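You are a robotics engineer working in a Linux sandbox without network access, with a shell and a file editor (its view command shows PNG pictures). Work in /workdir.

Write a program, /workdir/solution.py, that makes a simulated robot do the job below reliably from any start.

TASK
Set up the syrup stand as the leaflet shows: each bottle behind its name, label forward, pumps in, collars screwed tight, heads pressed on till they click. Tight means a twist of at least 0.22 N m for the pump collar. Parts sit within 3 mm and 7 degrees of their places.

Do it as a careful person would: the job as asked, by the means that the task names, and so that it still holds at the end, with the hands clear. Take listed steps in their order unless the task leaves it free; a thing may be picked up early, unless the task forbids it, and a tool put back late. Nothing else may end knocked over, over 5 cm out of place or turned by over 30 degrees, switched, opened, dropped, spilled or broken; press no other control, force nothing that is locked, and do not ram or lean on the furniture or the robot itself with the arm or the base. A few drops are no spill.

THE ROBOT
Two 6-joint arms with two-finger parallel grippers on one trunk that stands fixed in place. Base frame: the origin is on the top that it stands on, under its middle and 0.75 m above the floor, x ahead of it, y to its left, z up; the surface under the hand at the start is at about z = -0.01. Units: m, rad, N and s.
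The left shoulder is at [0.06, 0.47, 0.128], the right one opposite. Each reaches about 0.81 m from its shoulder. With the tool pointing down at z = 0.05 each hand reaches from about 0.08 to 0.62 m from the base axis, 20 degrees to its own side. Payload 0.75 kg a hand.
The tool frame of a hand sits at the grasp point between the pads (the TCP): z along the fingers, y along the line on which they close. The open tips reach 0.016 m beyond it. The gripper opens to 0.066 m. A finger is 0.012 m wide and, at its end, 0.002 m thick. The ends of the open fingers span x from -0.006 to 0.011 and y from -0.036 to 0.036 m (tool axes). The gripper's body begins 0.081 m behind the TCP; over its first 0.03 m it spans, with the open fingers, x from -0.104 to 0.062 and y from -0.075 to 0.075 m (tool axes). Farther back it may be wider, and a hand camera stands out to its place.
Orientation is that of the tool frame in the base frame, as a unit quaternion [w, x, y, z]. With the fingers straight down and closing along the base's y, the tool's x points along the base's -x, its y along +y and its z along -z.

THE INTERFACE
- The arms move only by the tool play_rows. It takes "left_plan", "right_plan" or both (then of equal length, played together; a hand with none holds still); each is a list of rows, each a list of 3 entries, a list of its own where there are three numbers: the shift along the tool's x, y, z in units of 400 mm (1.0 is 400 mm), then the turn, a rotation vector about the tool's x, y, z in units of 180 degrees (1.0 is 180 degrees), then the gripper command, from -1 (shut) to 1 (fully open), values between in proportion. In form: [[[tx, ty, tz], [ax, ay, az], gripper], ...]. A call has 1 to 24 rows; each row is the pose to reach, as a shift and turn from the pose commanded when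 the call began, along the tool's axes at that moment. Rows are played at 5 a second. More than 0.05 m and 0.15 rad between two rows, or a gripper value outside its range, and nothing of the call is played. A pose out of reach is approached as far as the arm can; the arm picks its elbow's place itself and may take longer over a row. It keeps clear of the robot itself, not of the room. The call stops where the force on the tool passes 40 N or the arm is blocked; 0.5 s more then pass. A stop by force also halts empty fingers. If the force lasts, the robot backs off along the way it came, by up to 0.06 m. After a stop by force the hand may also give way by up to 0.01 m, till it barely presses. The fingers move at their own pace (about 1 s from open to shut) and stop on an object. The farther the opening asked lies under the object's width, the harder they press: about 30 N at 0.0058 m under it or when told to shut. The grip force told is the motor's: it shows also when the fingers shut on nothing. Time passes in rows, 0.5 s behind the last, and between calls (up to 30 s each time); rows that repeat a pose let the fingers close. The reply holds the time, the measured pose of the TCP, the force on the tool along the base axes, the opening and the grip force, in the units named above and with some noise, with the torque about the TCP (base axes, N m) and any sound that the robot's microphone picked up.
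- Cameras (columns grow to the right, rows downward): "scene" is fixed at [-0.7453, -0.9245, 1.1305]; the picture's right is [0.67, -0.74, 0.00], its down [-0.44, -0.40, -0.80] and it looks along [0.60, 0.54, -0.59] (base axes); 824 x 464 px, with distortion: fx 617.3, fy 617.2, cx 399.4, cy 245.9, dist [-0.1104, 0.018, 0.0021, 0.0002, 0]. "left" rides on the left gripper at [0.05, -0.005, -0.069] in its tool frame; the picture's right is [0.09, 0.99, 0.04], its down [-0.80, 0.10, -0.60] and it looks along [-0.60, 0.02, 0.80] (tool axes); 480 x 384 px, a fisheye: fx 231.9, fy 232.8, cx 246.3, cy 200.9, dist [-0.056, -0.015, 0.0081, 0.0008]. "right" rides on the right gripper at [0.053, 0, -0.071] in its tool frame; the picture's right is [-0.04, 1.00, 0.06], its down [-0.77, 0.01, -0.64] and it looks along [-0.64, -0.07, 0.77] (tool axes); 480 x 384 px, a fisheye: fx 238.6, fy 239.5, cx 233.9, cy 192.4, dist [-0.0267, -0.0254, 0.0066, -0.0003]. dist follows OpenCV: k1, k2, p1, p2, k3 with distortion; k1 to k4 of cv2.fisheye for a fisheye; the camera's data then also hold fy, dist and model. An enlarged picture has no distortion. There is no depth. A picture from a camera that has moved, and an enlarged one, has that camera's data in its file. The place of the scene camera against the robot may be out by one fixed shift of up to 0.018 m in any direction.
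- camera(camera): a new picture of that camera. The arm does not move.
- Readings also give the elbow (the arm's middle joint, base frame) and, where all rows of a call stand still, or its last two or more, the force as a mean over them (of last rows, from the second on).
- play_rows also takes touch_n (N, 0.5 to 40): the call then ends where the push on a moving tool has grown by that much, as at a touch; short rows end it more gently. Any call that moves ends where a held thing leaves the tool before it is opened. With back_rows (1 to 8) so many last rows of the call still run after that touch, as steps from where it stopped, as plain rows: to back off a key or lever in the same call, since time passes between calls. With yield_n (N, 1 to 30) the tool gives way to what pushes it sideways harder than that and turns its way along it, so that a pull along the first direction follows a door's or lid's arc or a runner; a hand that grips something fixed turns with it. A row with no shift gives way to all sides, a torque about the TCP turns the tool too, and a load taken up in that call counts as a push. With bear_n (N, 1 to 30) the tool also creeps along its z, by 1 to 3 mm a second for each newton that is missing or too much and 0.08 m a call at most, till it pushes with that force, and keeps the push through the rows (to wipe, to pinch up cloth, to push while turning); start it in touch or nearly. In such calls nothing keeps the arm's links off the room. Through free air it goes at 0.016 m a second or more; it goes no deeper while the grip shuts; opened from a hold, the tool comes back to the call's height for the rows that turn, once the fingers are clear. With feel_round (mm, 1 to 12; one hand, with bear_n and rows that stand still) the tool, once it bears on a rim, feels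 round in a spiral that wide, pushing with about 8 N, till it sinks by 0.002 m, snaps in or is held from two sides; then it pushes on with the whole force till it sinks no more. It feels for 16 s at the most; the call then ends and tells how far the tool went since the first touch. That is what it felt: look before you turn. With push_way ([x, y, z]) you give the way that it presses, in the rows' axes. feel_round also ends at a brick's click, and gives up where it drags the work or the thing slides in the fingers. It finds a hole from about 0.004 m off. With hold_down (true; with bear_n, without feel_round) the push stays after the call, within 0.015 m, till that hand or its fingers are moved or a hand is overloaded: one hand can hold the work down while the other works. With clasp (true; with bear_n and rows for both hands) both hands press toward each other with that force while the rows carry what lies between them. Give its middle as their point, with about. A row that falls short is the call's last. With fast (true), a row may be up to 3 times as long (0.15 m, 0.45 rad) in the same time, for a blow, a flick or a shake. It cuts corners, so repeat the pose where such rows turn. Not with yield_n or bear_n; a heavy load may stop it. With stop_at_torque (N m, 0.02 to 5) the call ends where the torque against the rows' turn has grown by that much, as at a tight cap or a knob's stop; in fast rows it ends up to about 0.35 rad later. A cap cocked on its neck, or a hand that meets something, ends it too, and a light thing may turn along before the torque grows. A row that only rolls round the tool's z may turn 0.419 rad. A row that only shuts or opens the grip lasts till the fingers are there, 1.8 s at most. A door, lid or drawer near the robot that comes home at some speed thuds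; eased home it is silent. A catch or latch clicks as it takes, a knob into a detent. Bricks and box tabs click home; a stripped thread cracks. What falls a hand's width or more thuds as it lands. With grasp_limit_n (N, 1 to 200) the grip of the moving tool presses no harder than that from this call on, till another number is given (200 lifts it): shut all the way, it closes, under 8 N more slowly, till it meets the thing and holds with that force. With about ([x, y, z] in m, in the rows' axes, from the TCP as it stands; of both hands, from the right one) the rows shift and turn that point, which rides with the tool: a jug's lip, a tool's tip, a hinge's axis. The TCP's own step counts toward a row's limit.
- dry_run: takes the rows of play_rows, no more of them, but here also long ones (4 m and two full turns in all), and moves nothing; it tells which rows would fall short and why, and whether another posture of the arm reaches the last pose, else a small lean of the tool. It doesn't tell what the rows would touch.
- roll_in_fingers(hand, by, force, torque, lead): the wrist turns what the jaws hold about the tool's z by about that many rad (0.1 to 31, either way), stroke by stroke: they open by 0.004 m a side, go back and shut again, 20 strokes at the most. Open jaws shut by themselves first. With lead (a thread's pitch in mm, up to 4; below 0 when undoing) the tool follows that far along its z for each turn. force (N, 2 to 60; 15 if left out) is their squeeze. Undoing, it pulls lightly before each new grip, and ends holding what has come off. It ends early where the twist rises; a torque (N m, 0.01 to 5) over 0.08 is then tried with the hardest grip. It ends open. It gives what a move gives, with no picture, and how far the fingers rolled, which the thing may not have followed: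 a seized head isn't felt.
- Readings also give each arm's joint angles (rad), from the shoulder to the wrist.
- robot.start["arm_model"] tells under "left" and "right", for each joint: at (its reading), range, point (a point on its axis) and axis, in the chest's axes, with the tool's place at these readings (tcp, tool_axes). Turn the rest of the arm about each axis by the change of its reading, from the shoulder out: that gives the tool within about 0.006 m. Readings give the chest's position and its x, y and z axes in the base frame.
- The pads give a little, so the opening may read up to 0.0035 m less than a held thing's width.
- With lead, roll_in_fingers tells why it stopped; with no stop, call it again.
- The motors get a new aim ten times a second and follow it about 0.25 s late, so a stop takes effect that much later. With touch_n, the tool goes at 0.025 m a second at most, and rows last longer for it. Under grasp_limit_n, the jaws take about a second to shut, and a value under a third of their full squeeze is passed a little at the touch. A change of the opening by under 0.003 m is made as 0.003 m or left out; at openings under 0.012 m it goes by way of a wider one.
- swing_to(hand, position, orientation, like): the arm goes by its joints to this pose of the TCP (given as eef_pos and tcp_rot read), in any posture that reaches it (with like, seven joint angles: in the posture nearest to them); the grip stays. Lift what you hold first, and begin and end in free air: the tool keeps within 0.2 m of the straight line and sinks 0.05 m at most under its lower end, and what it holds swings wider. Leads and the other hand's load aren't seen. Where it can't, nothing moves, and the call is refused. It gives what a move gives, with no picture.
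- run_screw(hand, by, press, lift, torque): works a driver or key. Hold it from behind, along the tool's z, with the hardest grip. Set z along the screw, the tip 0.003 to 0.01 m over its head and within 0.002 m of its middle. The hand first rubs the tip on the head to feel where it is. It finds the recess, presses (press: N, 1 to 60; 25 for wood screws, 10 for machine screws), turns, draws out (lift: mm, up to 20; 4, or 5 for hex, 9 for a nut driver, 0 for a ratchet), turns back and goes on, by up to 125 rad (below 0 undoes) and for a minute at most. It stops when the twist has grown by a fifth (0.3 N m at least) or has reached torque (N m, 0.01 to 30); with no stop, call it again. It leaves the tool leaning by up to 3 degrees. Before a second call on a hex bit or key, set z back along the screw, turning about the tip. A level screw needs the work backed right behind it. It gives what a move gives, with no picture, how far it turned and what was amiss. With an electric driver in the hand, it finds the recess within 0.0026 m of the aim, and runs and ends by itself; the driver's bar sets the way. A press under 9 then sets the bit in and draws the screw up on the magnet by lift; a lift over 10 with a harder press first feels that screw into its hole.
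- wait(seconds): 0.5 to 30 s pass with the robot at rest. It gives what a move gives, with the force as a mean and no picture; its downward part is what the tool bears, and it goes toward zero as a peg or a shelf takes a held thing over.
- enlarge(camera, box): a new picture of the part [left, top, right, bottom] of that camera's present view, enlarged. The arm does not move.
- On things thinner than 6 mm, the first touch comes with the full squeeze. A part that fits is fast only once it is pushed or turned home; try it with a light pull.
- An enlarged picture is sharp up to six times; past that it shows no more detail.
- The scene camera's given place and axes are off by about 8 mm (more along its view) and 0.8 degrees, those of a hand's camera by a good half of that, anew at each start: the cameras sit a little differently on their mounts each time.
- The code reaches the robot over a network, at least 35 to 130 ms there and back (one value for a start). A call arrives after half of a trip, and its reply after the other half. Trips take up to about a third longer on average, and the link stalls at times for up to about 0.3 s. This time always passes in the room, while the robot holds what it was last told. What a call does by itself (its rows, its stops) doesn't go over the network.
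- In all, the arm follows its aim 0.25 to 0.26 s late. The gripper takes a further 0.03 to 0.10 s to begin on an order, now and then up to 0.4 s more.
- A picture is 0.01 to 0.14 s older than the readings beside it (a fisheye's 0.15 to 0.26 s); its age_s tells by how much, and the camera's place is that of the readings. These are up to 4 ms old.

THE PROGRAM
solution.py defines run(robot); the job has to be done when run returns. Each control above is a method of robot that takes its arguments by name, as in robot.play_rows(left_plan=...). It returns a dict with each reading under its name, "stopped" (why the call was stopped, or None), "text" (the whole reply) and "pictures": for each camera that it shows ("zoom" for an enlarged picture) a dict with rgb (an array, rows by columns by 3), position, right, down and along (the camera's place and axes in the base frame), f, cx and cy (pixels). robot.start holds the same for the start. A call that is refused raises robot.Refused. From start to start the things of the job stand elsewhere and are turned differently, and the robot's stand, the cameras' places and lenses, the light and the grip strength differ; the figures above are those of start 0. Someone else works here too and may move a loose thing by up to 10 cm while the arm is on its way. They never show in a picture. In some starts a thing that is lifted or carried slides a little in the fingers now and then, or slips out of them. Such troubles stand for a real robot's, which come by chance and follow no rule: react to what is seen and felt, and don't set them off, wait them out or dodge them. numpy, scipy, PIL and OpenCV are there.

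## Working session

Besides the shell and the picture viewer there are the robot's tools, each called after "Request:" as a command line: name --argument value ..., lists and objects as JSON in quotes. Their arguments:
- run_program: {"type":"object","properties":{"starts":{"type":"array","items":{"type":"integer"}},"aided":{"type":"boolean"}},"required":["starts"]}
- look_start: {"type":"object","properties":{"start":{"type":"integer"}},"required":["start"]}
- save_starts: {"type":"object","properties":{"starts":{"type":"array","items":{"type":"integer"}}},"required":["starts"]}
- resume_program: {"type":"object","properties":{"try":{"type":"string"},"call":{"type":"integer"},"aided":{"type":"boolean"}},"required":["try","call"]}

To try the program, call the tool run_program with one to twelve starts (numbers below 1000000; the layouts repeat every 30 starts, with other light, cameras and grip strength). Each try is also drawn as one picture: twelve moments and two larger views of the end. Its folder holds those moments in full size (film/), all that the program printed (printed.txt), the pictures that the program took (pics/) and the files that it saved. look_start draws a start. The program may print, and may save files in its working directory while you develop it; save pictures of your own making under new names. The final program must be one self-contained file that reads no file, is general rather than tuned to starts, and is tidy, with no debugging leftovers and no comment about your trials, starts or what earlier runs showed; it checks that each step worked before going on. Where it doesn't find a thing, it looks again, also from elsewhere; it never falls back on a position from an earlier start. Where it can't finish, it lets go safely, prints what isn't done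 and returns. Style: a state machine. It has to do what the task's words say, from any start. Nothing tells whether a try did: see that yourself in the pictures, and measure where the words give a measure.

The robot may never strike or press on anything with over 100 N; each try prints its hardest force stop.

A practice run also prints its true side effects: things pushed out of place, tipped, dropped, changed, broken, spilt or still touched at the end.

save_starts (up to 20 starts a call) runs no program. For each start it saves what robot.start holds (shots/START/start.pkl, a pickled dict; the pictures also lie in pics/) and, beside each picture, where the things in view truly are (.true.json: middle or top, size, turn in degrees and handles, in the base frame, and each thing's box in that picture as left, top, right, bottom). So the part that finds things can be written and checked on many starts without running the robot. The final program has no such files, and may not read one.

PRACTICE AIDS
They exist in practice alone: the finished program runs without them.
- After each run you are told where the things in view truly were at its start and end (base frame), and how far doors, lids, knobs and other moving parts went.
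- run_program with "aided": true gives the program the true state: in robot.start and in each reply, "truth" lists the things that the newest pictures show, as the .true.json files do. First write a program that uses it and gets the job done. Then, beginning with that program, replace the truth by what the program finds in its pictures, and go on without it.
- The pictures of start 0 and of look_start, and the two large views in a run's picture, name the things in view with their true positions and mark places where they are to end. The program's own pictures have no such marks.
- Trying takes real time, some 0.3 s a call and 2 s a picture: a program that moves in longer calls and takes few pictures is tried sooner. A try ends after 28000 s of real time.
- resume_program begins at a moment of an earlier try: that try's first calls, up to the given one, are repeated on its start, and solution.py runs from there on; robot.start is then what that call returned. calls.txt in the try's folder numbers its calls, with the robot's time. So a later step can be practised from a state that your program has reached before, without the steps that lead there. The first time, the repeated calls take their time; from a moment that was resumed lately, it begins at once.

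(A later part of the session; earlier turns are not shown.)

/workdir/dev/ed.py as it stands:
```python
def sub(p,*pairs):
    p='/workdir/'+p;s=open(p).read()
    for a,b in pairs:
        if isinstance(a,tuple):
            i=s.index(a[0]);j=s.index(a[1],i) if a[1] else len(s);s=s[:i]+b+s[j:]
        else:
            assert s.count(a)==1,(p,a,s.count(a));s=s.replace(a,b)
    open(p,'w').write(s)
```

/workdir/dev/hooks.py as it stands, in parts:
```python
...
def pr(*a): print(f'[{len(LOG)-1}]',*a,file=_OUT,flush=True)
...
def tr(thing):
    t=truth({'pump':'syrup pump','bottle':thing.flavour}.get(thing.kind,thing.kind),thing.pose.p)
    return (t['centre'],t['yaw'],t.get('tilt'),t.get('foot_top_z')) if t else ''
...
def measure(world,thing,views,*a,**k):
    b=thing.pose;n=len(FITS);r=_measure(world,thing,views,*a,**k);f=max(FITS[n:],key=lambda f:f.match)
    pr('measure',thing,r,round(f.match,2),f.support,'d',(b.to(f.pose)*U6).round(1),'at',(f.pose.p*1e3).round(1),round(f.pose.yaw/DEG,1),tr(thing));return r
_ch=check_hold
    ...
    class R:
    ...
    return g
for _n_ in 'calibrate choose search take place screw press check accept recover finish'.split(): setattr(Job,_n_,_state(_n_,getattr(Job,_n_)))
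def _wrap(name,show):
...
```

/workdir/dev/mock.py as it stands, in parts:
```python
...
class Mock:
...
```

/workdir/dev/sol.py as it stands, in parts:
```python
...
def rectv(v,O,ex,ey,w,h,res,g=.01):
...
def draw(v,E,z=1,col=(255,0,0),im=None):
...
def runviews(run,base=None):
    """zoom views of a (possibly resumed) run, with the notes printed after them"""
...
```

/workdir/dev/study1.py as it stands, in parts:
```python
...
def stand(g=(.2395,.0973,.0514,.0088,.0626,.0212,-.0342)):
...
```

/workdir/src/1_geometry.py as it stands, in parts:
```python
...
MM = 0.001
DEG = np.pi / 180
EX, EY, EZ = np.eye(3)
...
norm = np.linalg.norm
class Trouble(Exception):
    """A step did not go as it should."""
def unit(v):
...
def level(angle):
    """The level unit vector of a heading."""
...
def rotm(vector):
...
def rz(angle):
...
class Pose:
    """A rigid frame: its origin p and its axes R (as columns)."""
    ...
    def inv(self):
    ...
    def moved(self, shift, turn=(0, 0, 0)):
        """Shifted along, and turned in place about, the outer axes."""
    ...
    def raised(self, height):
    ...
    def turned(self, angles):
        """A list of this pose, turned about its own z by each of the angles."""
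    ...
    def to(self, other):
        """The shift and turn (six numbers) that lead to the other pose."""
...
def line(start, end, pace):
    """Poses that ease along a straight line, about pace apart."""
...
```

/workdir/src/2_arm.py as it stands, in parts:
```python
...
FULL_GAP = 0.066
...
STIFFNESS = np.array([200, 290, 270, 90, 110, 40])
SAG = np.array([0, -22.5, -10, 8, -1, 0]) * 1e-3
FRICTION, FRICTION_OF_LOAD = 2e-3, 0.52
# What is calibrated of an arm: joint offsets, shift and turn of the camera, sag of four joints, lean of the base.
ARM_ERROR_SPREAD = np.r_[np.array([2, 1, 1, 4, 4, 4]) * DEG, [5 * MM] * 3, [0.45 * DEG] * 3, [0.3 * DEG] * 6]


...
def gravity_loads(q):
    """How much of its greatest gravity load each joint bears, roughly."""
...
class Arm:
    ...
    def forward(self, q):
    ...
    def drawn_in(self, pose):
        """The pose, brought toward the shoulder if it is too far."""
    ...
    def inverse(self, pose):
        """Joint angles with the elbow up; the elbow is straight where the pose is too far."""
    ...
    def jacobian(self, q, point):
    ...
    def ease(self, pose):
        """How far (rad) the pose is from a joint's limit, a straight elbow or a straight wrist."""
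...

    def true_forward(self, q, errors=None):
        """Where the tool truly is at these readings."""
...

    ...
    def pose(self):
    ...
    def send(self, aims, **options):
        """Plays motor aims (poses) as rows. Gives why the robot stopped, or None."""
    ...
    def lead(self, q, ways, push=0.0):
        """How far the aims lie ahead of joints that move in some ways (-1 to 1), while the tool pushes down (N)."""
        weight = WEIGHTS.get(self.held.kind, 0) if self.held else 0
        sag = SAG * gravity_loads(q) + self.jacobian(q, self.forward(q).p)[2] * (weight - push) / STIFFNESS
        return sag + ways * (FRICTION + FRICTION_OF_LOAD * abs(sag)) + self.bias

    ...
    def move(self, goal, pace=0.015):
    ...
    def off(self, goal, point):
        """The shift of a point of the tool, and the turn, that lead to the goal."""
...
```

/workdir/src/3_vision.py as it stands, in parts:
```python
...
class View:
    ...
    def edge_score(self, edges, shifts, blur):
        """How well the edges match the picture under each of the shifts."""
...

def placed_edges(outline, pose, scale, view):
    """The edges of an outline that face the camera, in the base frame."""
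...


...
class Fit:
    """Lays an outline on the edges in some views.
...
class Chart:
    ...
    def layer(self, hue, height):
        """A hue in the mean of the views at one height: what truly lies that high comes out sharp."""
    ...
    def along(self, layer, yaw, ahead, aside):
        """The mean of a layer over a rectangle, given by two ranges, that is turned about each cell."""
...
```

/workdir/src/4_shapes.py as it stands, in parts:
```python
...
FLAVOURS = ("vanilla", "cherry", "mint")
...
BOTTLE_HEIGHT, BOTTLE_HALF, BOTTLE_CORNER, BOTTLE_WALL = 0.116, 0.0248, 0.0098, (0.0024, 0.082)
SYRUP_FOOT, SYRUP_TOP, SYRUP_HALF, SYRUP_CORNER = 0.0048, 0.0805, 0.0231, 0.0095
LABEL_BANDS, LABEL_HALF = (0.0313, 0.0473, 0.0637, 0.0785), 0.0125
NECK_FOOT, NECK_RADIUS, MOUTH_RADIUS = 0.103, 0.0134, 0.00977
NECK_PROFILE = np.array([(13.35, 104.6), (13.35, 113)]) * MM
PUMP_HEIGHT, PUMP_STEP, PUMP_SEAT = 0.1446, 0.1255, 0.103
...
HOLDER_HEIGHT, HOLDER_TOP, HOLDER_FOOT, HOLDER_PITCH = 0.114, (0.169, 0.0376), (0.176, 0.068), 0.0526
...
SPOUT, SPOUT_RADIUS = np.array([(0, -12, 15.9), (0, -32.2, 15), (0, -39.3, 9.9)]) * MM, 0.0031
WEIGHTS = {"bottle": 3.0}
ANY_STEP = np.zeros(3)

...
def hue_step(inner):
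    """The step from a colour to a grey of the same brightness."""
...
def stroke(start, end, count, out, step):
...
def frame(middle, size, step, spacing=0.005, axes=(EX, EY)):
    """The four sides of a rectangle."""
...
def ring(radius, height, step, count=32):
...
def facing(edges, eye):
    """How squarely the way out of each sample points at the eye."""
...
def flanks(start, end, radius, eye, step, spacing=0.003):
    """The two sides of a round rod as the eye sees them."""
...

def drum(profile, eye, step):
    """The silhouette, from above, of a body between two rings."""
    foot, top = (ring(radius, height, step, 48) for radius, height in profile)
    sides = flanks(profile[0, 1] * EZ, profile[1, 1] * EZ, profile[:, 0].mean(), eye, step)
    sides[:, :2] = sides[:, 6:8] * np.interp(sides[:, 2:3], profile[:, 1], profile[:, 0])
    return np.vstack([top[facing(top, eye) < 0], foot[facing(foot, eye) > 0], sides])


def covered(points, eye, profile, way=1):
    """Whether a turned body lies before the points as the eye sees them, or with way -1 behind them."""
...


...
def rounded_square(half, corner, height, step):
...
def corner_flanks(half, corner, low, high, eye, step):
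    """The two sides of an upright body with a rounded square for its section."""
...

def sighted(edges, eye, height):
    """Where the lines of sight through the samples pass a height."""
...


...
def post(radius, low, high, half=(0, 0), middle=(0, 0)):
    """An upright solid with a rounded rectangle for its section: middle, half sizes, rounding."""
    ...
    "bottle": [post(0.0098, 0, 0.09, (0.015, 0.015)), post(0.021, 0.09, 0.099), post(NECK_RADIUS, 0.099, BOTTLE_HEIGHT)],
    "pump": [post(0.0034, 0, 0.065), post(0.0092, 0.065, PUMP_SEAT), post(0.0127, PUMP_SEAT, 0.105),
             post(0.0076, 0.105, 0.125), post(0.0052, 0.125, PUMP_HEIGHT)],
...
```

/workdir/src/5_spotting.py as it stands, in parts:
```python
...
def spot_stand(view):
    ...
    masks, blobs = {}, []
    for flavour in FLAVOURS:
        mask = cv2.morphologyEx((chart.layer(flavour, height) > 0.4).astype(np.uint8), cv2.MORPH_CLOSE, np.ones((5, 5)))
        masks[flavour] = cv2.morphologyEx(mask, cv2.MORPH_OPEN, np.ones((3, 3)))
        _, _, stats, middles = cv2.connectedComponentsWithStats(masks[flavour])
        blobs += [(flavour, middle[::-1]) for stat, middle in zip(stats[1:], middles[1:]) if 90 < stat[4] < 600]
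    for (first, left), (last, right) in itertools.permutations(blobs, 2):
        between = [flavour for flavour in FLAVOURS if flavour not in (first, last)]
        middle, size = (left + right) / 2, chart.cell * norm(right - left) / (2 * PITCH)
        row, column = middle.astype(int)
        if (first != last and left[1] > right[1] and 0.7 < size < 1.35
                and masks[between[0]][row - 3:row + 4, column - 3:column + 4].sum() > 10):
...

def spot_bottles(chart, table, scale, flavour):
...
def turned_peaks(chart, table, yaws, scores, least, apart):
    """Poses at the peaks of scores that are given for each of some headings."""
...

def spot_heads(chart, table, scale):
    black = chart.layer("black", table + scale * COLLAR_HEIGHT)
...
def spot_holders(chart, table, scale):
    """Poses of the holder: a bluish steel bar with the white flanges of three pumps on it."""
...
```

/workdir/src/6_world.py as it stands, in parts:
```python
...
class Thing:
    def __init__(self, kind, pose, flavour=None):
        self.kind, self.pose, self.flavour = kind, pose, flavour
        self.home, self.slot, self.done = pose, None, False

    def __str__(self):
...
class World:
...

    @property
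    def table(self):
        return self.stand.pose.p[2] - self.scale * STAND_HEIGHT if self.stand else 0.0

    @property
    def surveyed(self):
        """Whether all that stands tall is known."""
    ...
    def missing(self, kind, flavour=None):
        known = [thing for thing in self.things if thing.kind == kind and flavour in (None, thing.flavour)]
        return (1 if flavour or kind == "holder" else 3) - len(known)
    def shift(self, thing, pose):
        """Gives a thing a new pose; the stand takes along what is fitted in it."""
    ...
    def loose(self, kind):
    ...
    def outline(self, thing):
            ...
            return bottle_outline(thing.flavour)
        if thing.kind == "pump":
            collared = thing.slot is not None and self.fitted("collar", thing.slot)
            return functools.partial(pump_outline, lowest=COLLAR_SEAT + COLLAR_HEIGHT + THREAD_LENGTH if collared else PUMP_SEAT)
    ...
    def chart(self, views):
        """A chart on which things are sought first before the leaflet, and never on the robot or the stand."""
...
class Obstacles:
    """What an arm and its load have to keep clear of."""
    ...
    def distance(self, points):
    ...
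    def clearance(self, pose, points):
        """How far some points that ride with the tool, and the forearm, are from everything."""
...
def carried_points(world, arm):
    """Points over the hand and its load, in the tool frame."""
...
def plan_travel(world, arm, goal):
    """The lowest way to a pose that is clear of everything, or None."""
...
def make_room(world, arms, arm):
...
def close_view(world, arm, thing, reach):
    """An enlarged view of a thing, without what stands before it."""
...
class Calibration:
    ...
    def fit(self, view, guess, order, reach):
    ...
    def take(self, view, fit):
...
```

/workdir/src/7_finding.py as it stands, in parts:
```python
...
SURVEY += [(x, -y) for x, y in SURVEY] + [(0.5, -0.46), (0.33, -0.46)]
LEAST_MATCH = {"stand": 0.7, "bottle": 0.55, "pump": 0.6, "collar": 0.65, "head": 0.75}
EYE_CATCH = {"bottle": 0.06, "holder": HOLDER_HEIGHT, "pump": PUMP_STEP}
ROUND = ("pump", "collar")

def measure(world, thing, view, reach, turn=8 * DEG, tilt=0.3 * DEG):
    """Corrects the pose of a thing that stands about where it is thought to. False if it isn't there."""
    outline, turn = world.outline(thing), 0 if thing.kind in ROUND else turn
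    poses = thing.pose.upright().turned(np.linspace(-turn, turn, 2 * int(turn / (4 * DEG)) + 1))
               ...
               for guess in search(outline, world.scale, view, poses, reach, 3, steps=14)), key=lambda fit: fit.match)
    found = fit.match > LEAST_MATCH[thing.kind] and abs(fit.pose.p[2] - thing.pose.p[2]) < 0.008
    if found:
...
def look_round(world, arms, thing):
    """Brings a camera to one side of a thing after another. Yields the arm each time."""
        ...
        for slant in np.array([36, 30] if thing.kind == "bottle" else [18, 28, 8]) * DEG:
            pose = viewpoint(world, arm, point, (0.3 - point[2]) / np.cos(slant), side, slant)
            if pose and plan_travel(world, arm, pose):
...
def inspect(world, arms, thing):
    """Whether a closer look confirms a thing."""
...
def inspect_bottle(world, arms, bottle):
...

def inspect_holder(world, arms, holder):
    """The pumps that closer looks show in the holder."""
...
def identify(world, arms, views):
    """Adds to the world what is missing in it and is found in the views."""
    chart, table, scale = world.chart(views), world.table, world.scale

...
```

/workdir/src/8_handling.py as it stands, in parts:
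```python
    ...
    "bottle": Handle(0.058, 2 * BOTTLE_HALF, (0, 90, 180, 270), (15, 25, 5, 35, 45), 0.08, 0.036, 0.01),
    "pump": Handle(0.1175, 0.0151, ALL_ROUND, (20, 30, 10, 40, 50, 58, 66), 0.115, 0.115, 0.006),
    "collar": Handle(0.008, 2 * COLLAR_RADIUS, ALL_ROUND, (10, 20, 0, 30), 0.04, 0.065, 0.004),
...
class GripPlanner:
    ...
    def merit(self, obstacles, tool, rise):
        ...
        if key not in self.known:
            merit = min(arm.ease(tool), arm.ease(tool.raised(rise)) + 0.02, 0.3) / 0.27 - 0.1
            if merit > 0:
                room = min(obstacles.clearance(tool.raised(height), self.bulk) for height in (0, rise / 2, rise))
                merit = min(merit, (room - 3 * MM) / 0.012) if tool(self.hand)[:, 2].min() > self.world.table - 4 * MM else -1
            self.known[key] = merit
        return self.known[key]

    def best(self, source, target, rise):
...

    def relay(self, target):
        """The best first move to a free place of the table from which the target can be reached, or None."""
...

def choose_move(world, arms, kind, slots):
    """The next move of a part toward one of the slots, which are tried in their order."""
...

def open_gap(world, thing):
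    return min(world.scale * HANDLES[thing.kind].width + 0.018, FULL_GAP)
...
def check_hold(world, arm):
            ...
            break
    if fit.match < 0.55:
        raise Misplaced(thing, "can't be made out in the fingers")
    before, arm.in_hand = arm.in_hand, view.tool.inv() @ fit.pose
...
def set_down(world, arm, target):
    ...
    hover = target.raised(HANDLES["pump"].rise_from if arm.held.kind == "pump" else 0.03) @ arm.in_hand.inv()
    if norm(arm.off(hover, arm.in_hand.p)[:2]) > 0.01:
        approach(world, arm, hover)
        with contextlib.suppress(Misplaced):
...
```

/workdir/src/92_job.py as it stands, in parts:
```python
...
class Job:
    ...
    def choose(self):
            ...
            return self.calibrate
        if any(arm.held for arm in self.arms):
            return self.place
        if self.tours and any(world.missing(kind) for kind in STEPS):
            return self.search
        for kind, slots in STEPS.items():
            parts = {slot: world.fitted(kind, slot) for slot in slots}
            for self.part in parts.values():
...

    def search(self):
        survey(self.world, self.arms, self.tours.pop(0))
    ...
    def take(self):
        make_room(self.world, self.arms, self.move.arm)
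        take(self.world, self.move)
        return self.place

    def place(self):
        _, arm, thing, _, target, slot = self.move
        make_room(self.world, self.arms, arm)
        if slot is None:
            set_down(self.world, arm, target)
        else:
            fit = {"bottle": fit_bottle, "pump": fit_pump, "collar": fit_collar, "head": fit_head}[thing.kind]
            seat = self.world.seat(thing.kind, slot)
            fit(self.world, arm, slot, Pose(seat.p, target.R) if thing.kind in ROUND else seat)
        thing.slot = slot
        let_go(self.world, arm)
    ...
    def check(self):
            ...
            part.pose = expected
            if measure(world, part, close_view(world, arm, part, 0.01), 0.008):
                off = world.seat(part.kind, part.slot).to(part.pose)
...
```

View /workdir/tmp/a.png

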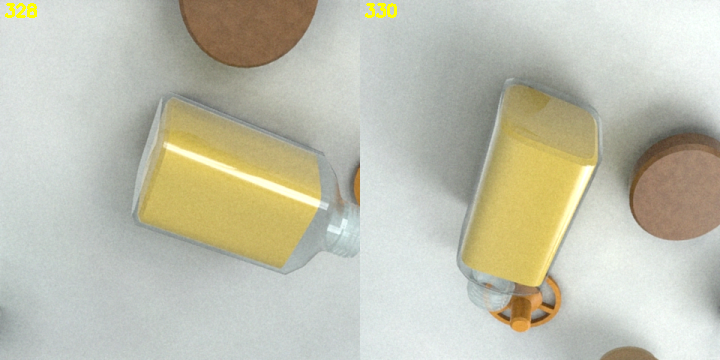

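```bash
cd /workdir && cat > tmp/e.py <<'EOF'
import sys; sys.path.insert(0,'dev')
from ed import sub
sub('src/2_arm.py',
('''FRICTION, FRICTION_OF_LOAD = 2e-3, 0.52
''','''FRICTION, FRICTION_OF_LOAD = 2e-3, 0.52
# The gravity torque (N m) against which the shoulder still lifts.
SHOULDER_STRENGTH = 8.9
'''),
('''    def true_forward(self, q, errors=None):''','''    def sag(self, q, weight):
        """How far gravity draws the joints from their aims, with a weight (N) on the tool."""
        return SAG * gravity_loads(q) + self.jacobian(q, self.forward(q).p)[2] * weight / STIFFNESS

    def strain(self, pose, weight):
        return abs(self.sag(self.inverse(pose), weight)[1]) * STIFFNESS[1] / SHOULDER_STRENGTH

    def true_forward(self, q, errors=None):'''),
('''        weight = WEIGHTS.get(self.held.kind, 0) if self.held else 0
        sag = SAG * gravity_loads(q) + self.jacobian(q, self.forward(q).p)[2] * (weight - push) / STIFFNESS
''','''        sag = self.sag(q, (self.held.weight if self.held else 0) - push)
'''))
sub('src/4_shapes.py',
('''WEIGHTS = {"bottle": 3.0}
''',''),
('''SYRUP_FOOT, SYRUP_TOP, SYRUP_HALF, SYRUP_CORNER = 0.0048, 0.0805, 0.0231, 0.0095
''','''BOTTLE_WEIGHT = 3.0
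SYRUP_FOOT, SYRUP_TOP, SYRUP_HALF, SYRUP_CORNER = 0.0048, 0.0805, 0.0231, 0.0095
# A bottle's own frame in that of a fallen bottle, which lies on the table under the syrup's middle, the neck toward -y.
LYING = Pose([0, (SYRUP_FOOT + SYRUP_TOP) / 2, BOTTLE_HALF], rotm(EX * np.pi / 2))
SHOULDER_PROFILE = np.array([(23.5, 88), (14.5, 99)]) * MM
'''),
('''def drum(profile, eye, step):
    """The silhouette, from above, of a body between two rings."""
    foot, top = (ring(radius, height, step, 48) for radius, height in profile)
    sides = flanks(profile[0, 1] * EZ, profile[1, 1] * EZ, profile[:, 0].mean(), eye, step)
    sides[:, :2] = sides[:, 6:8] * np.interp(sides[:, 2:3], profile[:, 1], profile[:, 0])
    return np.vstack([top[facing(top, eye) < 0], foot[facing(foot, eye) > 0], sides])
''','''def cone_flanks(profile, eye, step, spacing=0.003):
    """The two sides of a body between two rings."""
    sides = flanks(profile[0, 1] * EZ, profile[1, 1] * EZ, profile[:, 0].mean(), eye, step, spacing)
    sides[:, :2] = sides[:, 6:8] * np.interp(sides[:, 2:3], profile[:, 1], profile[:, 0])
    widening, rise = profile[1] - profile[0]
    sides[:, 3:6] = unit(widening * sides[:, 6:9] + rise * EZ)
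    return sides


def drum(profile, eye, step):
    """The silhouette, from above, of a body between two rings."""
    foot, top = (ring(radius, height, step, 48) for radius, height in profile)
    return np.vstack([top[facing(top, eye) < 0], foot[facing(foot, eye) > 0], cone_flanks(profile, eye, step)])
'''),
('''def sighted(edges, eye, height):''','''def fallen_bottle_outline(flavour):
    step = 0.2 * unit(hue_step(flavour))

    def outline(eye):
        eye = LYING.inv()(eye)
        parts = [corner_flanks(BOTTLE_HALF, BOTTLE_CORNER, *BOTTLE_WALL, eye, ANY_STEP),
                 corner_flanks(SYRUP_HALF, SYRUP_CORNER, SYRUP_FOOT, SYRUP_TOP, eye, step)[::2]]
        parts += [cone_flanks(profile, eye, ANY_STEP, MM) for profile in (SHOULDER_PROFILE, NECK_PROFILE)]
        for height, way in ((SYRUP_FOOT, -1), (SYRUP_TOP, 1)):
            end = rounded_square(SYRUP_HALF, SYRUP_CORNER, height, step)
            parts.append(end[facing(end, eye) * way * np.sign(height - eye[2]) > 0.2])
            parts[-1][:, 6:9] = way * EZ
        return moved_edges(np.vstack(parts), LYING)
    return outline


def sighted(edges, eye, height):'''),
('''    "pump": [post(0.0034''','''    "fallen bottle": [post(0, 0, 2 * BOTTLE_HALF, (BOTTLE_HALF, 0.046), (0, -0.003)),
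                      post(0, 0.011, 0.038, (NECK_RADIUS, 0.012), (0, -0.061))],
    "pump": [post(0.0034'''))
sub('src/3_vision.py',
(('def placed_edges','def search'),'''def moved_edges(edges, pose, scale=1.0):
    return np.hstack([pose(scale * edges[:, :3]), edges[:, 3:6] @ pose.R.T, edges[:, 6:9] @ pose.R.T, edges[:, 9:]])


def placed_edges(outline, pose, scale, view):
    """The edges of an outline that face the camera, in the base frame."""
    return moved_edges(outline(pose.inv()(view.camera.p) / scale), pose, scale)


'''))
sub('src/5_spotting.py',
('''def spot_heads(chart''','''def spot_fallen_bottles(chart, table, scale, flavour):
    """Poses of fallen bottles; the neck may be at either end."""
    syrup, yaws = chart.layer(flavour, table + scale * BOTTLE_HALF), np.arange(0, 180, 6) * DEG
    scores = [chart.along(syrup, yaw, (-0.022, 0.022), (-0.042, 0.042)) for yaw in yaws]
    return turned_peaks(chart, table, yaws, scores, 0.4, 0.06)


def spot_heads(chart'''))
sub('src/6_world.py',
('''        self.home, self.slot, self.done = pose, None, False
''','''        self.weight = BOTTLE_WEIGHT if flavour else 0.0
        self.home, self.slot, self.done = pose, None, False
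'''),
('''if thing.kind == kind and flavour in (None, thing.flavour)]''','''if kind in thing.kind and flavour in (None, thing.flavour)]'''),
('''        if thing.kind == "pump":
            collared''','''        if thing.kind == "fallen bottle":
            return fallen_bottle_outline(thing.flavour)
        if thing.kind == "pump":
            collared'''))
sub('src/7_finding.py',
('''LEAST_MATCH = {"stand": 0.7, "bottle": 0.55, "pump": 0.6, "collar": 0.65, "head": 0.75}
EYE_CATCH = {"bottle": 0.06, "holder": HOLDER_HEIGHT, "pump": PUMP_STEP}
''','''# The share of its outline by which a thing is known on the table, and in the stand, where the background is busy.
LEAST_MATCH = {"stand": 0.7, "bottle": 0.55, "fallen bottle": 0.5, "pump": 0.6, "collar": 0.65, "head": 0.75}
LEAST_FITTED_MATCH = 0.55
EYE_CATCH = {"bottle": 0.06, "fallen bottle": BOTTLE_HALF, "holder": HOLDER_HEIGHT, "pump": PUMP_STEP}
'''),
('''    found = fit.match > LEAST_MATCH[thing.kind] and abs''','''    least = LEAST_MATCH[thing.kind] if thing.slot is None else LEAST_FITTED_MATCH
    found = fit.match > least and abs'''),
('''(0.3 - point[2]) / np.cos(slant)''','''max(0.3 - point[2], 0.17) / np.cos(slant)'''),
('''def inspect_holder(world''','''def inspect_fallen_bottle(world, arms, bottle):
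    """Whether closer looks confirm a fallen bottle and show which end has the neck."""
    ends, matches = [bottle, Thing(bottle.kind, *bottle.pose.turned([np.pi]), bottle.flavour)], np.zeros(2)
    for arm in itertools.islice(look_round(world, arms, bottle), 2):
        view = close_view(world, arm, bottle, 0.035)
        matches += [measure(world, end, view, 0.014, 16 * DEG) for end in ends]
    bottle.pose = ends[matches.argmax()].pose
    return matches.max() > 1.3


def inspect_holder(world'''),
(('    """Corrects the pose of a thing that stands','    outline, turn = world'),'''    """Corrects the pose of a thing that stands about where it is thought to. Gives its match; 0 if it isn't there."""
'''),
('''    found = fit.match > least and abs(fit.pose.p[2] - thing.pose.p[2]) < 0.008
    if found:
        world.shift(thing, fit.pose)
    return found
''','''    if fit.match <= least or abs(fit.pose.p[2] - thing.pose.p[2]) > 0.008:
        return 0.0
    world.shift(thing, fit.pose)
    return fit.match
'''),
('''    for flavour in FLAVOURS:
        for bottle in candidates("bottle", spot_bottles(chart, table, scale, flavour), flavour):
            if inspect_bottle(world, arms, bottle):
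                world.things.append(bottle)
    for kind, spot in (("collar", spot_collars), ("head", spot_heads)):
        for thing in candidates(kind, spot(chart, table, scale)) if world.missing(kind) else []:
            if inspect(world, arms, thing):
                world.things.append(thing)
    for holder in candidates("holder", spot_holders(chart, table, scale)) if world.missing("holder") else []:
''','''    sought = [("bottle", spot_bottles, inspect_bottle, flavour) for flavour in FLAVOURS]
    sought += [("fallen bottle", spot_fallen_bottles, inspect_fallen_bottle, flavour) for flavour in FLAVOURS]
    for kind, spot, confirm, *flavour in sought + [("collar", spot_collars, inspect), ("head", spot_heads, inspect)]:
        for thing in candidates(kind, spot, *flavour):
            if confirm(world, arms, thing):
                world.things.append(thing)
    for holder in candidates("holder", spot_holders):
'''),
(('    chart, table, scale = world.chart(views)','    sought = ['),'''    chart = world.chart(views)

    def candidates(kind, spot, *flavour):
        missing = functools.partial(world.missing, kind.split()[-1], *flavour)
        fresh = (Thing(kind, pose, *flavour) for pose in (spot(chart, world.table, world.scale, *flavour) if missing() else [])
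                 if all(norm((pose.p - other.pose.p)[:2]) > 0.02 for other in world.things))
        return itertools.takewhile(lambda _: missing(), itertools.islice(fresh, 5))

'''))
sub('src/8_handling.py',
('''    "pump": Handle(''','''    "fallen bottle": Handle(0.028, 2 * BOTTLE_HALF, (90, 270), (45, -38, 38, -30, 52, -45, 15, 0), 0.08, 0.08, 0.01),
    "pump": Handle('''),
('''            merit = min(arm.ease(tool), arm.ease(tool.raised(rise)) + 0.02, 0.3) / 0.27 - 0.1
            if merit > 0:
                room = min(obstacles.clearance(tool.raised(height), self.bulk) for height in (0, rise / 2, rise))
                merit = min(merit, (room - 3 * MM) / 0.012) if tool(self.hand)[:, 2].min() > self.world.table - 4 * MM else -1
''','''            merit = min(arm.ease(tool), arm.ease(tool.raised(rise)) + 0.02, 0.3) / 0.27 - 0.1
            if tool(self.hand)[:, 2].min() < self.world.table - 4 * MM:
                merit = -1
            if merit > 0:
                room = min(obstacles.clearance(tool.raised(height), self.bulk) for height in (0, rise / 2, rise))
                merit = min(merit, (room - 3 * MM) / 0.012, 10 * (1 - arm.strain(tool, self.thing.weight)))
'''),
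(('    def relay(self, target):','def choose_move'),'''    def stops(self):
        """Poses in which the thing can be left on free places of the table, the best place first."""
        world, obstacles, points = self.world, self.at_source[self.arms[0]], self.world.points(self.thing.kind)
        places = np.array(list(itertools.product(np.arange(0.1, 0.36, 0.02), np.arange(-0.24, 0.25, 0.02), [world.table])))
        room = np.minimum(obstacles.distance(places + 0.01 * EZ), 0.075) - 0.03 * abs(places[:, 1] - world.stand.pose.p[1] / 2)
        for _ in range(8):
            if room.max() < 0.045:
                return
            place = places[room.argmax()]
            room[norm(places - place, axis=1) < 0.05] = 0
            for stop in Pose(place).turned([0] if self.thing.kind in ROUND else np.arange(0, 360, 30) * DEG):
                if obstacles.distance(stop(points)).min() > 0.008:
                    yield stop

    def relay(self, target):
        """The best first move to a free place of the table from which the target can be reached, or None."""
        best = None
        for stop in self.stops():
            second = self.best(stop, target, self.handle.rise_to)
            first = second and self.best(self.thing.pose, stop, self.handle.rise_from)
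            if first and (not best or first.merit * second.merit > best.merit):
                best = first._replace(merit=first.merit * second.merit)
                if best.merit > 0.85:
                    break
        return best


'''),
('''def open_gap(world, thing):''','''def choose_righting(world, arms, bottle):
    """A move that stands a fallen bottle on a free place, or else one that lays it so that it can be stood up."""
    planner = GripPlanner(world, arms, bottle)
    targets = [stop @ world.lying.inv() for stop in planner.stops()]
    moves = [planner.best(bottle.pose, target, planner.handle.rise_to) for target in targets]
    if not any(moves):
        moves = [planner.relay(target) for target in targets[:12:2]]
    if not any(moves):
        raise Trouble(f"the {bottle} can't be stood up")
    return max(filter(None, moves), key=lambda move: move.merit)


def open_gap(world, thing):'''),
('''    if fit.match < 0.55:
''','''    if fit.match < (0.4 if thing.kind == "collar" else 0.55):
'''),
('''    if norm(arm.off(hover, arm.in_hand.p)[:2]) > 0.01:
''','''    off = arm.off(hover, arm.in_hand.p)
    if norm(off[:2]) > 0.01 or norm(off[3:]) > 20 * DEG:
'''))
sub('src/6_world.py',
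('''    @property
    def surveyed(self):''','''    @property
    def lying(self):
        return Pose(self.scale * LYING.p, LYING.R)

    @property
    def surveyed(self):'''))
sub('src/92_job.py',
('''        if any(arm.held for arm in self.arms):
            return self.place
''','''        if any(arm.held for arm in self.arms):
            return self.stand_up if self.move.target.tilt > 45 * DEG else self.place
'''),
('''        for kind, slots in STEPS.items():
            parts''','''        for bottle in world.loose("fallen bottle"):
            self.move = choose_righting(world, self.arms, bottle)
            return self.take
        for kind, slots in STEPS.items():
            parts'''),
('''        take(self.world, self.move)
        return self.place
''','''        take(self.world, self.move)
        return self.choose

    def stand_up(self):
        """Sets a fallen bottle on its foot. It is then sought anew, for its label."""
        _, arm, bottle, _, target, _ = self.move
        make_room(self.world, self.arms, arm)
        set_down(self.world, arm, target)
        bottle.kind, arm.in_hand = "bottle", arm.in_hand @ self.world.lying
        let_go(self.world, arm)
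        self.forget(bottle)
        return self.choose
'''),
('''close_view(world, arm, part, 0.01), 0.008):''','''close_view(world, arm, part, 0.01), 0.008, tilt=(2 if part.kind == "head" else 0.3) * DEG):'''))
sub('dev/hooks.py',("'calibrate choose search take place screw","'calibrate choose search take stand_up put_back place screw"),
("'bottle':thing.flavour}","'bottle':thing.flavour,'fallen bottle':thing.flavour}"),("pr('measure',thing,r,","pr('measure',thing,bool(r),"))
EOF
python3 tmp/e.py && ./mk dev/hooks.py && cat > tmp/f1.py <<'EOF'
import sys;sys.path.insert(0,'/workdir/dev')
from sol import *
V,c=runviews('runs/031_start36');ims=[];k=c['scale'];print([t for t in V[328].truth if 'vanilla' in t['name']],k)
o=fallen_bottle_outline('vanilla')
for n in (328,330):
    v=V[n]
    G=search(o,k,v,Pose([.432,.367,-.009]).turned(np.arange(0,360,4)*DEG),.02,1,steps=14)[0]
    for g in G.turned((0,np.pi)):
        f=max((Fit(o,k,[v],h,[.01,.01,3*MM,.3*DEG,.3*DEG,.2],1.5*MM) for h in search(o,k,v,g.turned(np.arange(-8,9,4)*DEG),.014,3,steps=14)),key=lambda f:f.match)
        print(n,round(f.match,2),f.support,f.pose.p*1e3,f.pose.yaw/DEG);ims.append(draw(v,placed_edges(o,f.pose,k,v)))
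cv2.imwrite('tmp/a.png',np.hstack([ims[0],ims[2]])[...,::-1])
EOF
python3 tmp/f1.py
```

```text
2281 solution.py
[{'name': 'vanilla syrup bottle', 'centre': [0.441, 0.379, 0.016], 'size': [0.05, 0.05, 0.116], 'yaw': 144.0, 'tilt': 90, 'foot_top_z': [-0.009, 0.04]}] 1.003027830889145
328 0.77 134 [432.57 364.81  -9.37] 143.95820046146866
328 0.74 129 [433.17 364.72 -10.27] -36.521698785090514
330 0.58 83 [431.42 365.58  -8.52] 143.39867764993008
330 0.51 74 [431.91 366.49  -9.7 ] -36.82268030801013
```

View /workdir/tmp/a.png

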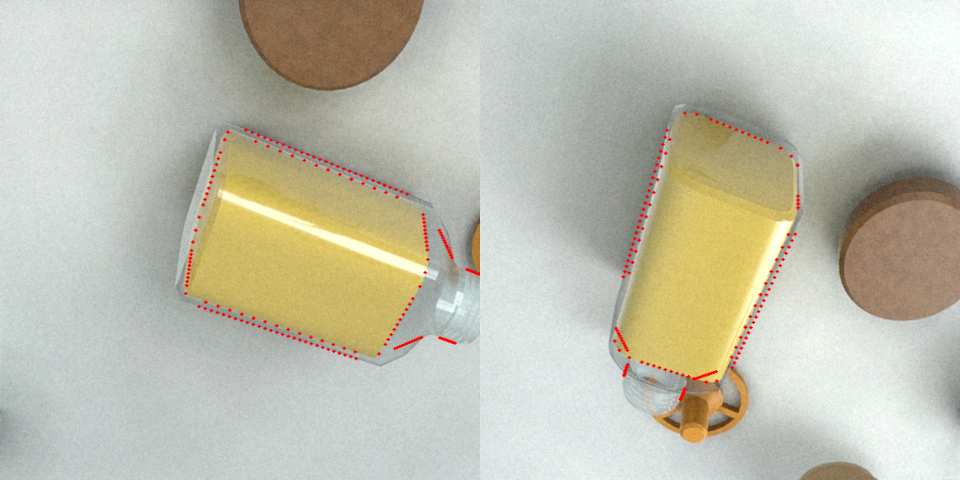

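```bash
cd /workdir && cat > tmp/f2.py <<'EOF'
import sys;sys.path.insert(0,'/workdir/dev')
from sol import *
V,c=runviews('runs/031_start36');k=c['scale'];v=V[328]
P=Pose([.43257,.36481,-.009],rz(144*DEG))@LYING
eye=P.inv()(v.camera.p);side=unit(np.cross(EZ,eye))
print(eye, corner_flanks(BOTTLE_HALF,BOTTLE_CORNER,*BOTTLE_WALL,eye,ANY_STEP)[[0,-1],:3]@side)
v.rgb=np.clip((v.rgb-np.median(v.rgb))*3+150,0,255)
im=rectv(v,P(.09*EZ),P.R[:,2],P.R@side,.06,.07,.0001,.01)
cv2.imwrite('tmp/a.png',im[...,::-1])
EOF
python3 tmp/f2.py
```

```text
[ 0.18  0.29 -0.03] [ 0.03 -0.03]
```

View /workdir/tmp/a.png

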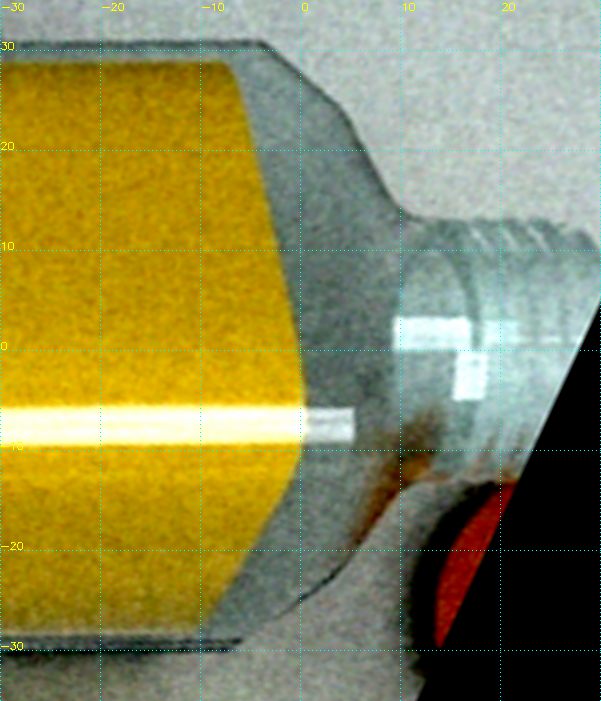

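```bash
cd /workdir && cat > tmp/e.py <<'EOF'
import sys; sys.path.insert(0,'dev')
from ed import sub
sub('src/4_shapes.py',
('''SHOULDER_PROFILE = np.array([(23.5, 88), (14.5, 99)]) * MM
''','''# Sections from the shoulder to the lip: half width, rounding, height.
SHOULDER = np.array([(24.8, 9.8, 84.5), (21, 14, 93), (13, 13, 100.5), (13, 13, 113)]) * MM
'''),
(('def cone_flanks','def covered'),'''def drum(profile, eye, step):
    """The silhouette, from above, of a body between two rings."""
    foot, top = (ring(radius, height, step, 48) for radius, height in profile)
    sides = flanks(profile[0, 1] * EZ, profile[1, 1] * EZ, profile[:, 0].mean(), eye, step)
    sides[:, :2] = sides[:, 6:8] * np.interp(sides[:, 2:3], profile[:, 1], profile[:, 0])
    return np.vstack([top[facing(top, eye) < 0], foot[facing(foot, eye) > 0], sides])


'''),
(('def fallen_bottle_outline','        for height, way in ((SYRUP_FOOT'),'''def fallen_neck_outline(eye):
    half, corner, height = SHOULDER.T[..., None]
    side, strokes = unit(np.cross(EZ, LYING.inv()(eye))), []
    for out in (side, -side):
        points = (half - corner) * np.sign(out) + corner * out + height * EZ
        strokes += [stroke(start, end, 6, out, ANY_STEP) for start, end in zip(points, points[1:])]
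    return moved_edges(np.vstack(strokes), LYING)


def fallen_bottle_outline(flavour):
    step = 0.2 * unit(hue_step(flavour))

    def outline(eye):
        neck, eye = fallen_neck_outline(eye), LYING.inv()(eye)
        parts = [corner_flanks(BOTTLE_HALF, BOTTLE_CORNER, *BOTTLE_WALL, eye, ANY_STEP),
                 corner_flanks(SYRUP_HALF, SYRUP_CORNER, SYRUP_FOOT, SYRUP_TOP, eye, step)[::2]]
'''),
('''        return moved_edges(np.vstack(parts), LYING)
''','''        return np.vstack([neck, moved_edges(np.vstack(parts), LYING)])
'''))
sub('src/7_finding.py',
(('def inspect_fallen_bottle','def inspect_holder'),'''def inspect_fallen_bottle(world, arms, bottle):
    """Whether closer looks confirm a fallen bottle and show which end has the neck."""
    ends, misses = np.zeros(2), 0
    for arm in itertools.islice(look_round(world, arms, bottle), 4):
        view = close_view(world, arm, bottle, 0.035)
        if measure(world, bottle, view, 0.014, 16 * DEG):
            ends += [view.edge_score(placed_edges(fallen_neck_outline, pose, world.scale, view), np.zeros((1, 3)), 2.5)[0]
                     for pose in bottle.pose.turned([0, np.pi])]
        else:
            misses += 1
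        if misses > 1 or ends.max() > 2 * ends.min():
            break
    bottle.pose, = bottle.pose.turned([ends.argmax() * np.pi])
    return ends.any()


'''),
(('    """Corrects the pose of a thing that stands','    outline, turn = world'),'''    """Corrects the pose of a thing that stands about where it is thought to. False if it isn't there."""
'''),
('''    if fit.match <= least or abs(fit.pose.p[2] - thing.pose.p[2]) > 0.008:
        return 0.0
    world.shift(thing, fit.pose)
    return fit.match
''','''    found = fit.match > least and abs(fit.pose.p[2] - thing.pose.p[2]) < 0.008
    if found:
        world.shift(thing, fit.pose)
    return found
'''))
EOF
python3 tmp/e.py && sed -i 's|f.pose.yaw/DEG);ims|f.pose.yaw/DEG,v.edge_score(placed_edges(fallen_neck_outline,f.pose,k,v),np.zeros((1,3)),2.5));ims|' tmp/f1.py && python3 tmp/f1.py
cat > tmp/t4.py <<'EOF'
import sys,time; sys.path.insert(0,'tmp')
from t3 import *
rng=np.random.default_rng(0)
for n in [0,1,2,3,4,5,6,7,9,10,12,13,14,15,16,17,18,19,20,21]:
    o=[];t0=time.time();m=Mock(n)
    for k in range(4):
        w=mkworld(n);b=w.loose('bottle')[k%3];b.kind='fallen bottle';P=b.pose
        while 1:
            b.pose=Pose(P.p+np.r_[rng.normal(0,.04,2),0],rz(rng.uniform(0,6.28)))
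            if Obstacles(w,m.arms[0],[b]).distance(b.pose(w.points(b.kind))).min()>.003: break
        try:
            x=choose_righting(w,m.arms,b);r=''
            if x.target.tilt<1: b.pose=x.target;r=f'R{x.merit:.1f}';x=choose_righting(w,m.arms,b)
            a=x.arm;a.held,a.in_hand=b,x.hold.inv();a.pose=lambda:(b.pose@x.hold).raised(.02)
            ok=plan_travel(w,a,(x.target@x.hold).raised(.03));a.held=None
            o.append(f"{r}{a.name[0]}{x.hold.tilt/DEG:.0f}:{x.merit:.1f}{'' if ok else ' NOWAY'}")
        except Trouble: o.append('FAIL')
    print(n,*o,round(time.time()-t0),flush=True)
EOF
timeout 550 python3 tmp/t4.py
```

```text
[{'name': 'vanilla syrup bottle', 'centre': [0.441, 0.379, 0.016], 'size': [0.05, 0.05, 0.116], 'yaw': 144.0, 'tilt': 90, 'foot_top_z': [-0.009, 0.04]}] 1.003027830889145
328 0.86 144 [432.6  364.94  -9.15] 144.0934808993372 [33.69]
328 0.77 127 [433.05 364.71 -10.06] -36.51609998308891 [11.82]
330 0.56 80 [431.77 366.34 -10.71] 143.54563382238925 [32.95]
330 0.6 80 [433.37 371.84 -15.58] -35.64395514050516 [24.66]
0 l150:0.8 l150:0.3 l142:0.3 l142:0.9 3
1 l150:0.6 l142:0.9 FAIL l150:0.1 5
2 FAIL l142:0.1 l150:0.7 l135:1.0 6
3 FAIL R1.0l135:1.0 FAIL l142:0.8 13
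4 R1.0l135:1.0 R0.3l135:1.0 R1.0l135:1.0 R0.5l135:1.0 19
5 R0.3l135:1.0 R0.7l135:1.0 l135:1.0 FAIL 13
6 R0.5r135:1.0 l150:0.0 R0.5r135:1.0 l142:0.9 13
7 R0.6l135:1.0 R0.4l135:1.0 FAIL l135:1.0 13
9 l142:0.9 R0.1r135:1.0 l142:0.2 l142:0.9 8
10 R1.0l135:1.0 R0.4l135:1.0 l142:0.2 FAIL 12
12 l150:0.8 r135:1.0 r135:1.0 NOWAY l142:0.2 11
13 FAIL FAIL l135:0.6 FAIL 11
14 l135:1.0 l150:0.1 l135:1.0 R0.5l142:0.9 6
15 l150:0.3 l142:0.2 R0.3r135:1.0 l135:1.0 6
16 l135:1.0 l135:0.8 R0.9l135:1.0 R0.5r135:1.0 11
17 R0.5l135:1.0 FAIL FAIL l142:0.1 11
18 l135:0.9 r142:0.7 l142:0.9 r135:0.9 4
19 R0.6l135:1.0 l135:1.0 FAIL R0.2r135:1.0 14
20 FAIL l135:0.3 FAIL R0.2l135:1.0 4
21 R0.1l135:1.0 l142:0.0 R1.0l135:1.0 l150:0.5 11
```

```bash
cd /workdir && cat > dev/exp_drop.py <<'EOF'

DROPPED=[]
_place=Job.place
def _p(self):
    arm,thing=self.move.arm,self.move.thing
    if thing.kind=='bottle' and thing.flavour not in DROPPED and len(DROPPED)<2:
        DROPPED.append(thing.flavour);rng=np.random.default_rng(int(abs(arm.errors[0])*1e7))
        ob=Obstacles(self.world,arm);pts=carried_points(self.world,arm)
        for a in rng.uniform(0,6.28,60):
            g=arm.pose().moved(.015*EZ,level(a)*40*DEG)
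            if arm.ease(g)>0 and ob.clearance(g,pts)>.01 and g(pts)[:,2].min()>self.world.table+.01 and all(arm.ease(p)>-.05 for p in line(arm.pose(),g,.01)):
                arm.move(g);arm.opening=FULL_GAP;arm.send([arm.aim]*6);arm.move(arm.drawn_in(g.raised(.06)));arm.opening=0
                pr('DROPPED',tr(thing))
                raise Trouble('the held thing left the tool')
    return _place(self)
Job.place=_p
STOP[0]=lambda job,name: name=='take' and job.move.thing.kind=='pump'
EOF
./mk dev/hooks.py dev/exp_drop.py
```

```text
2306 solution.py
```

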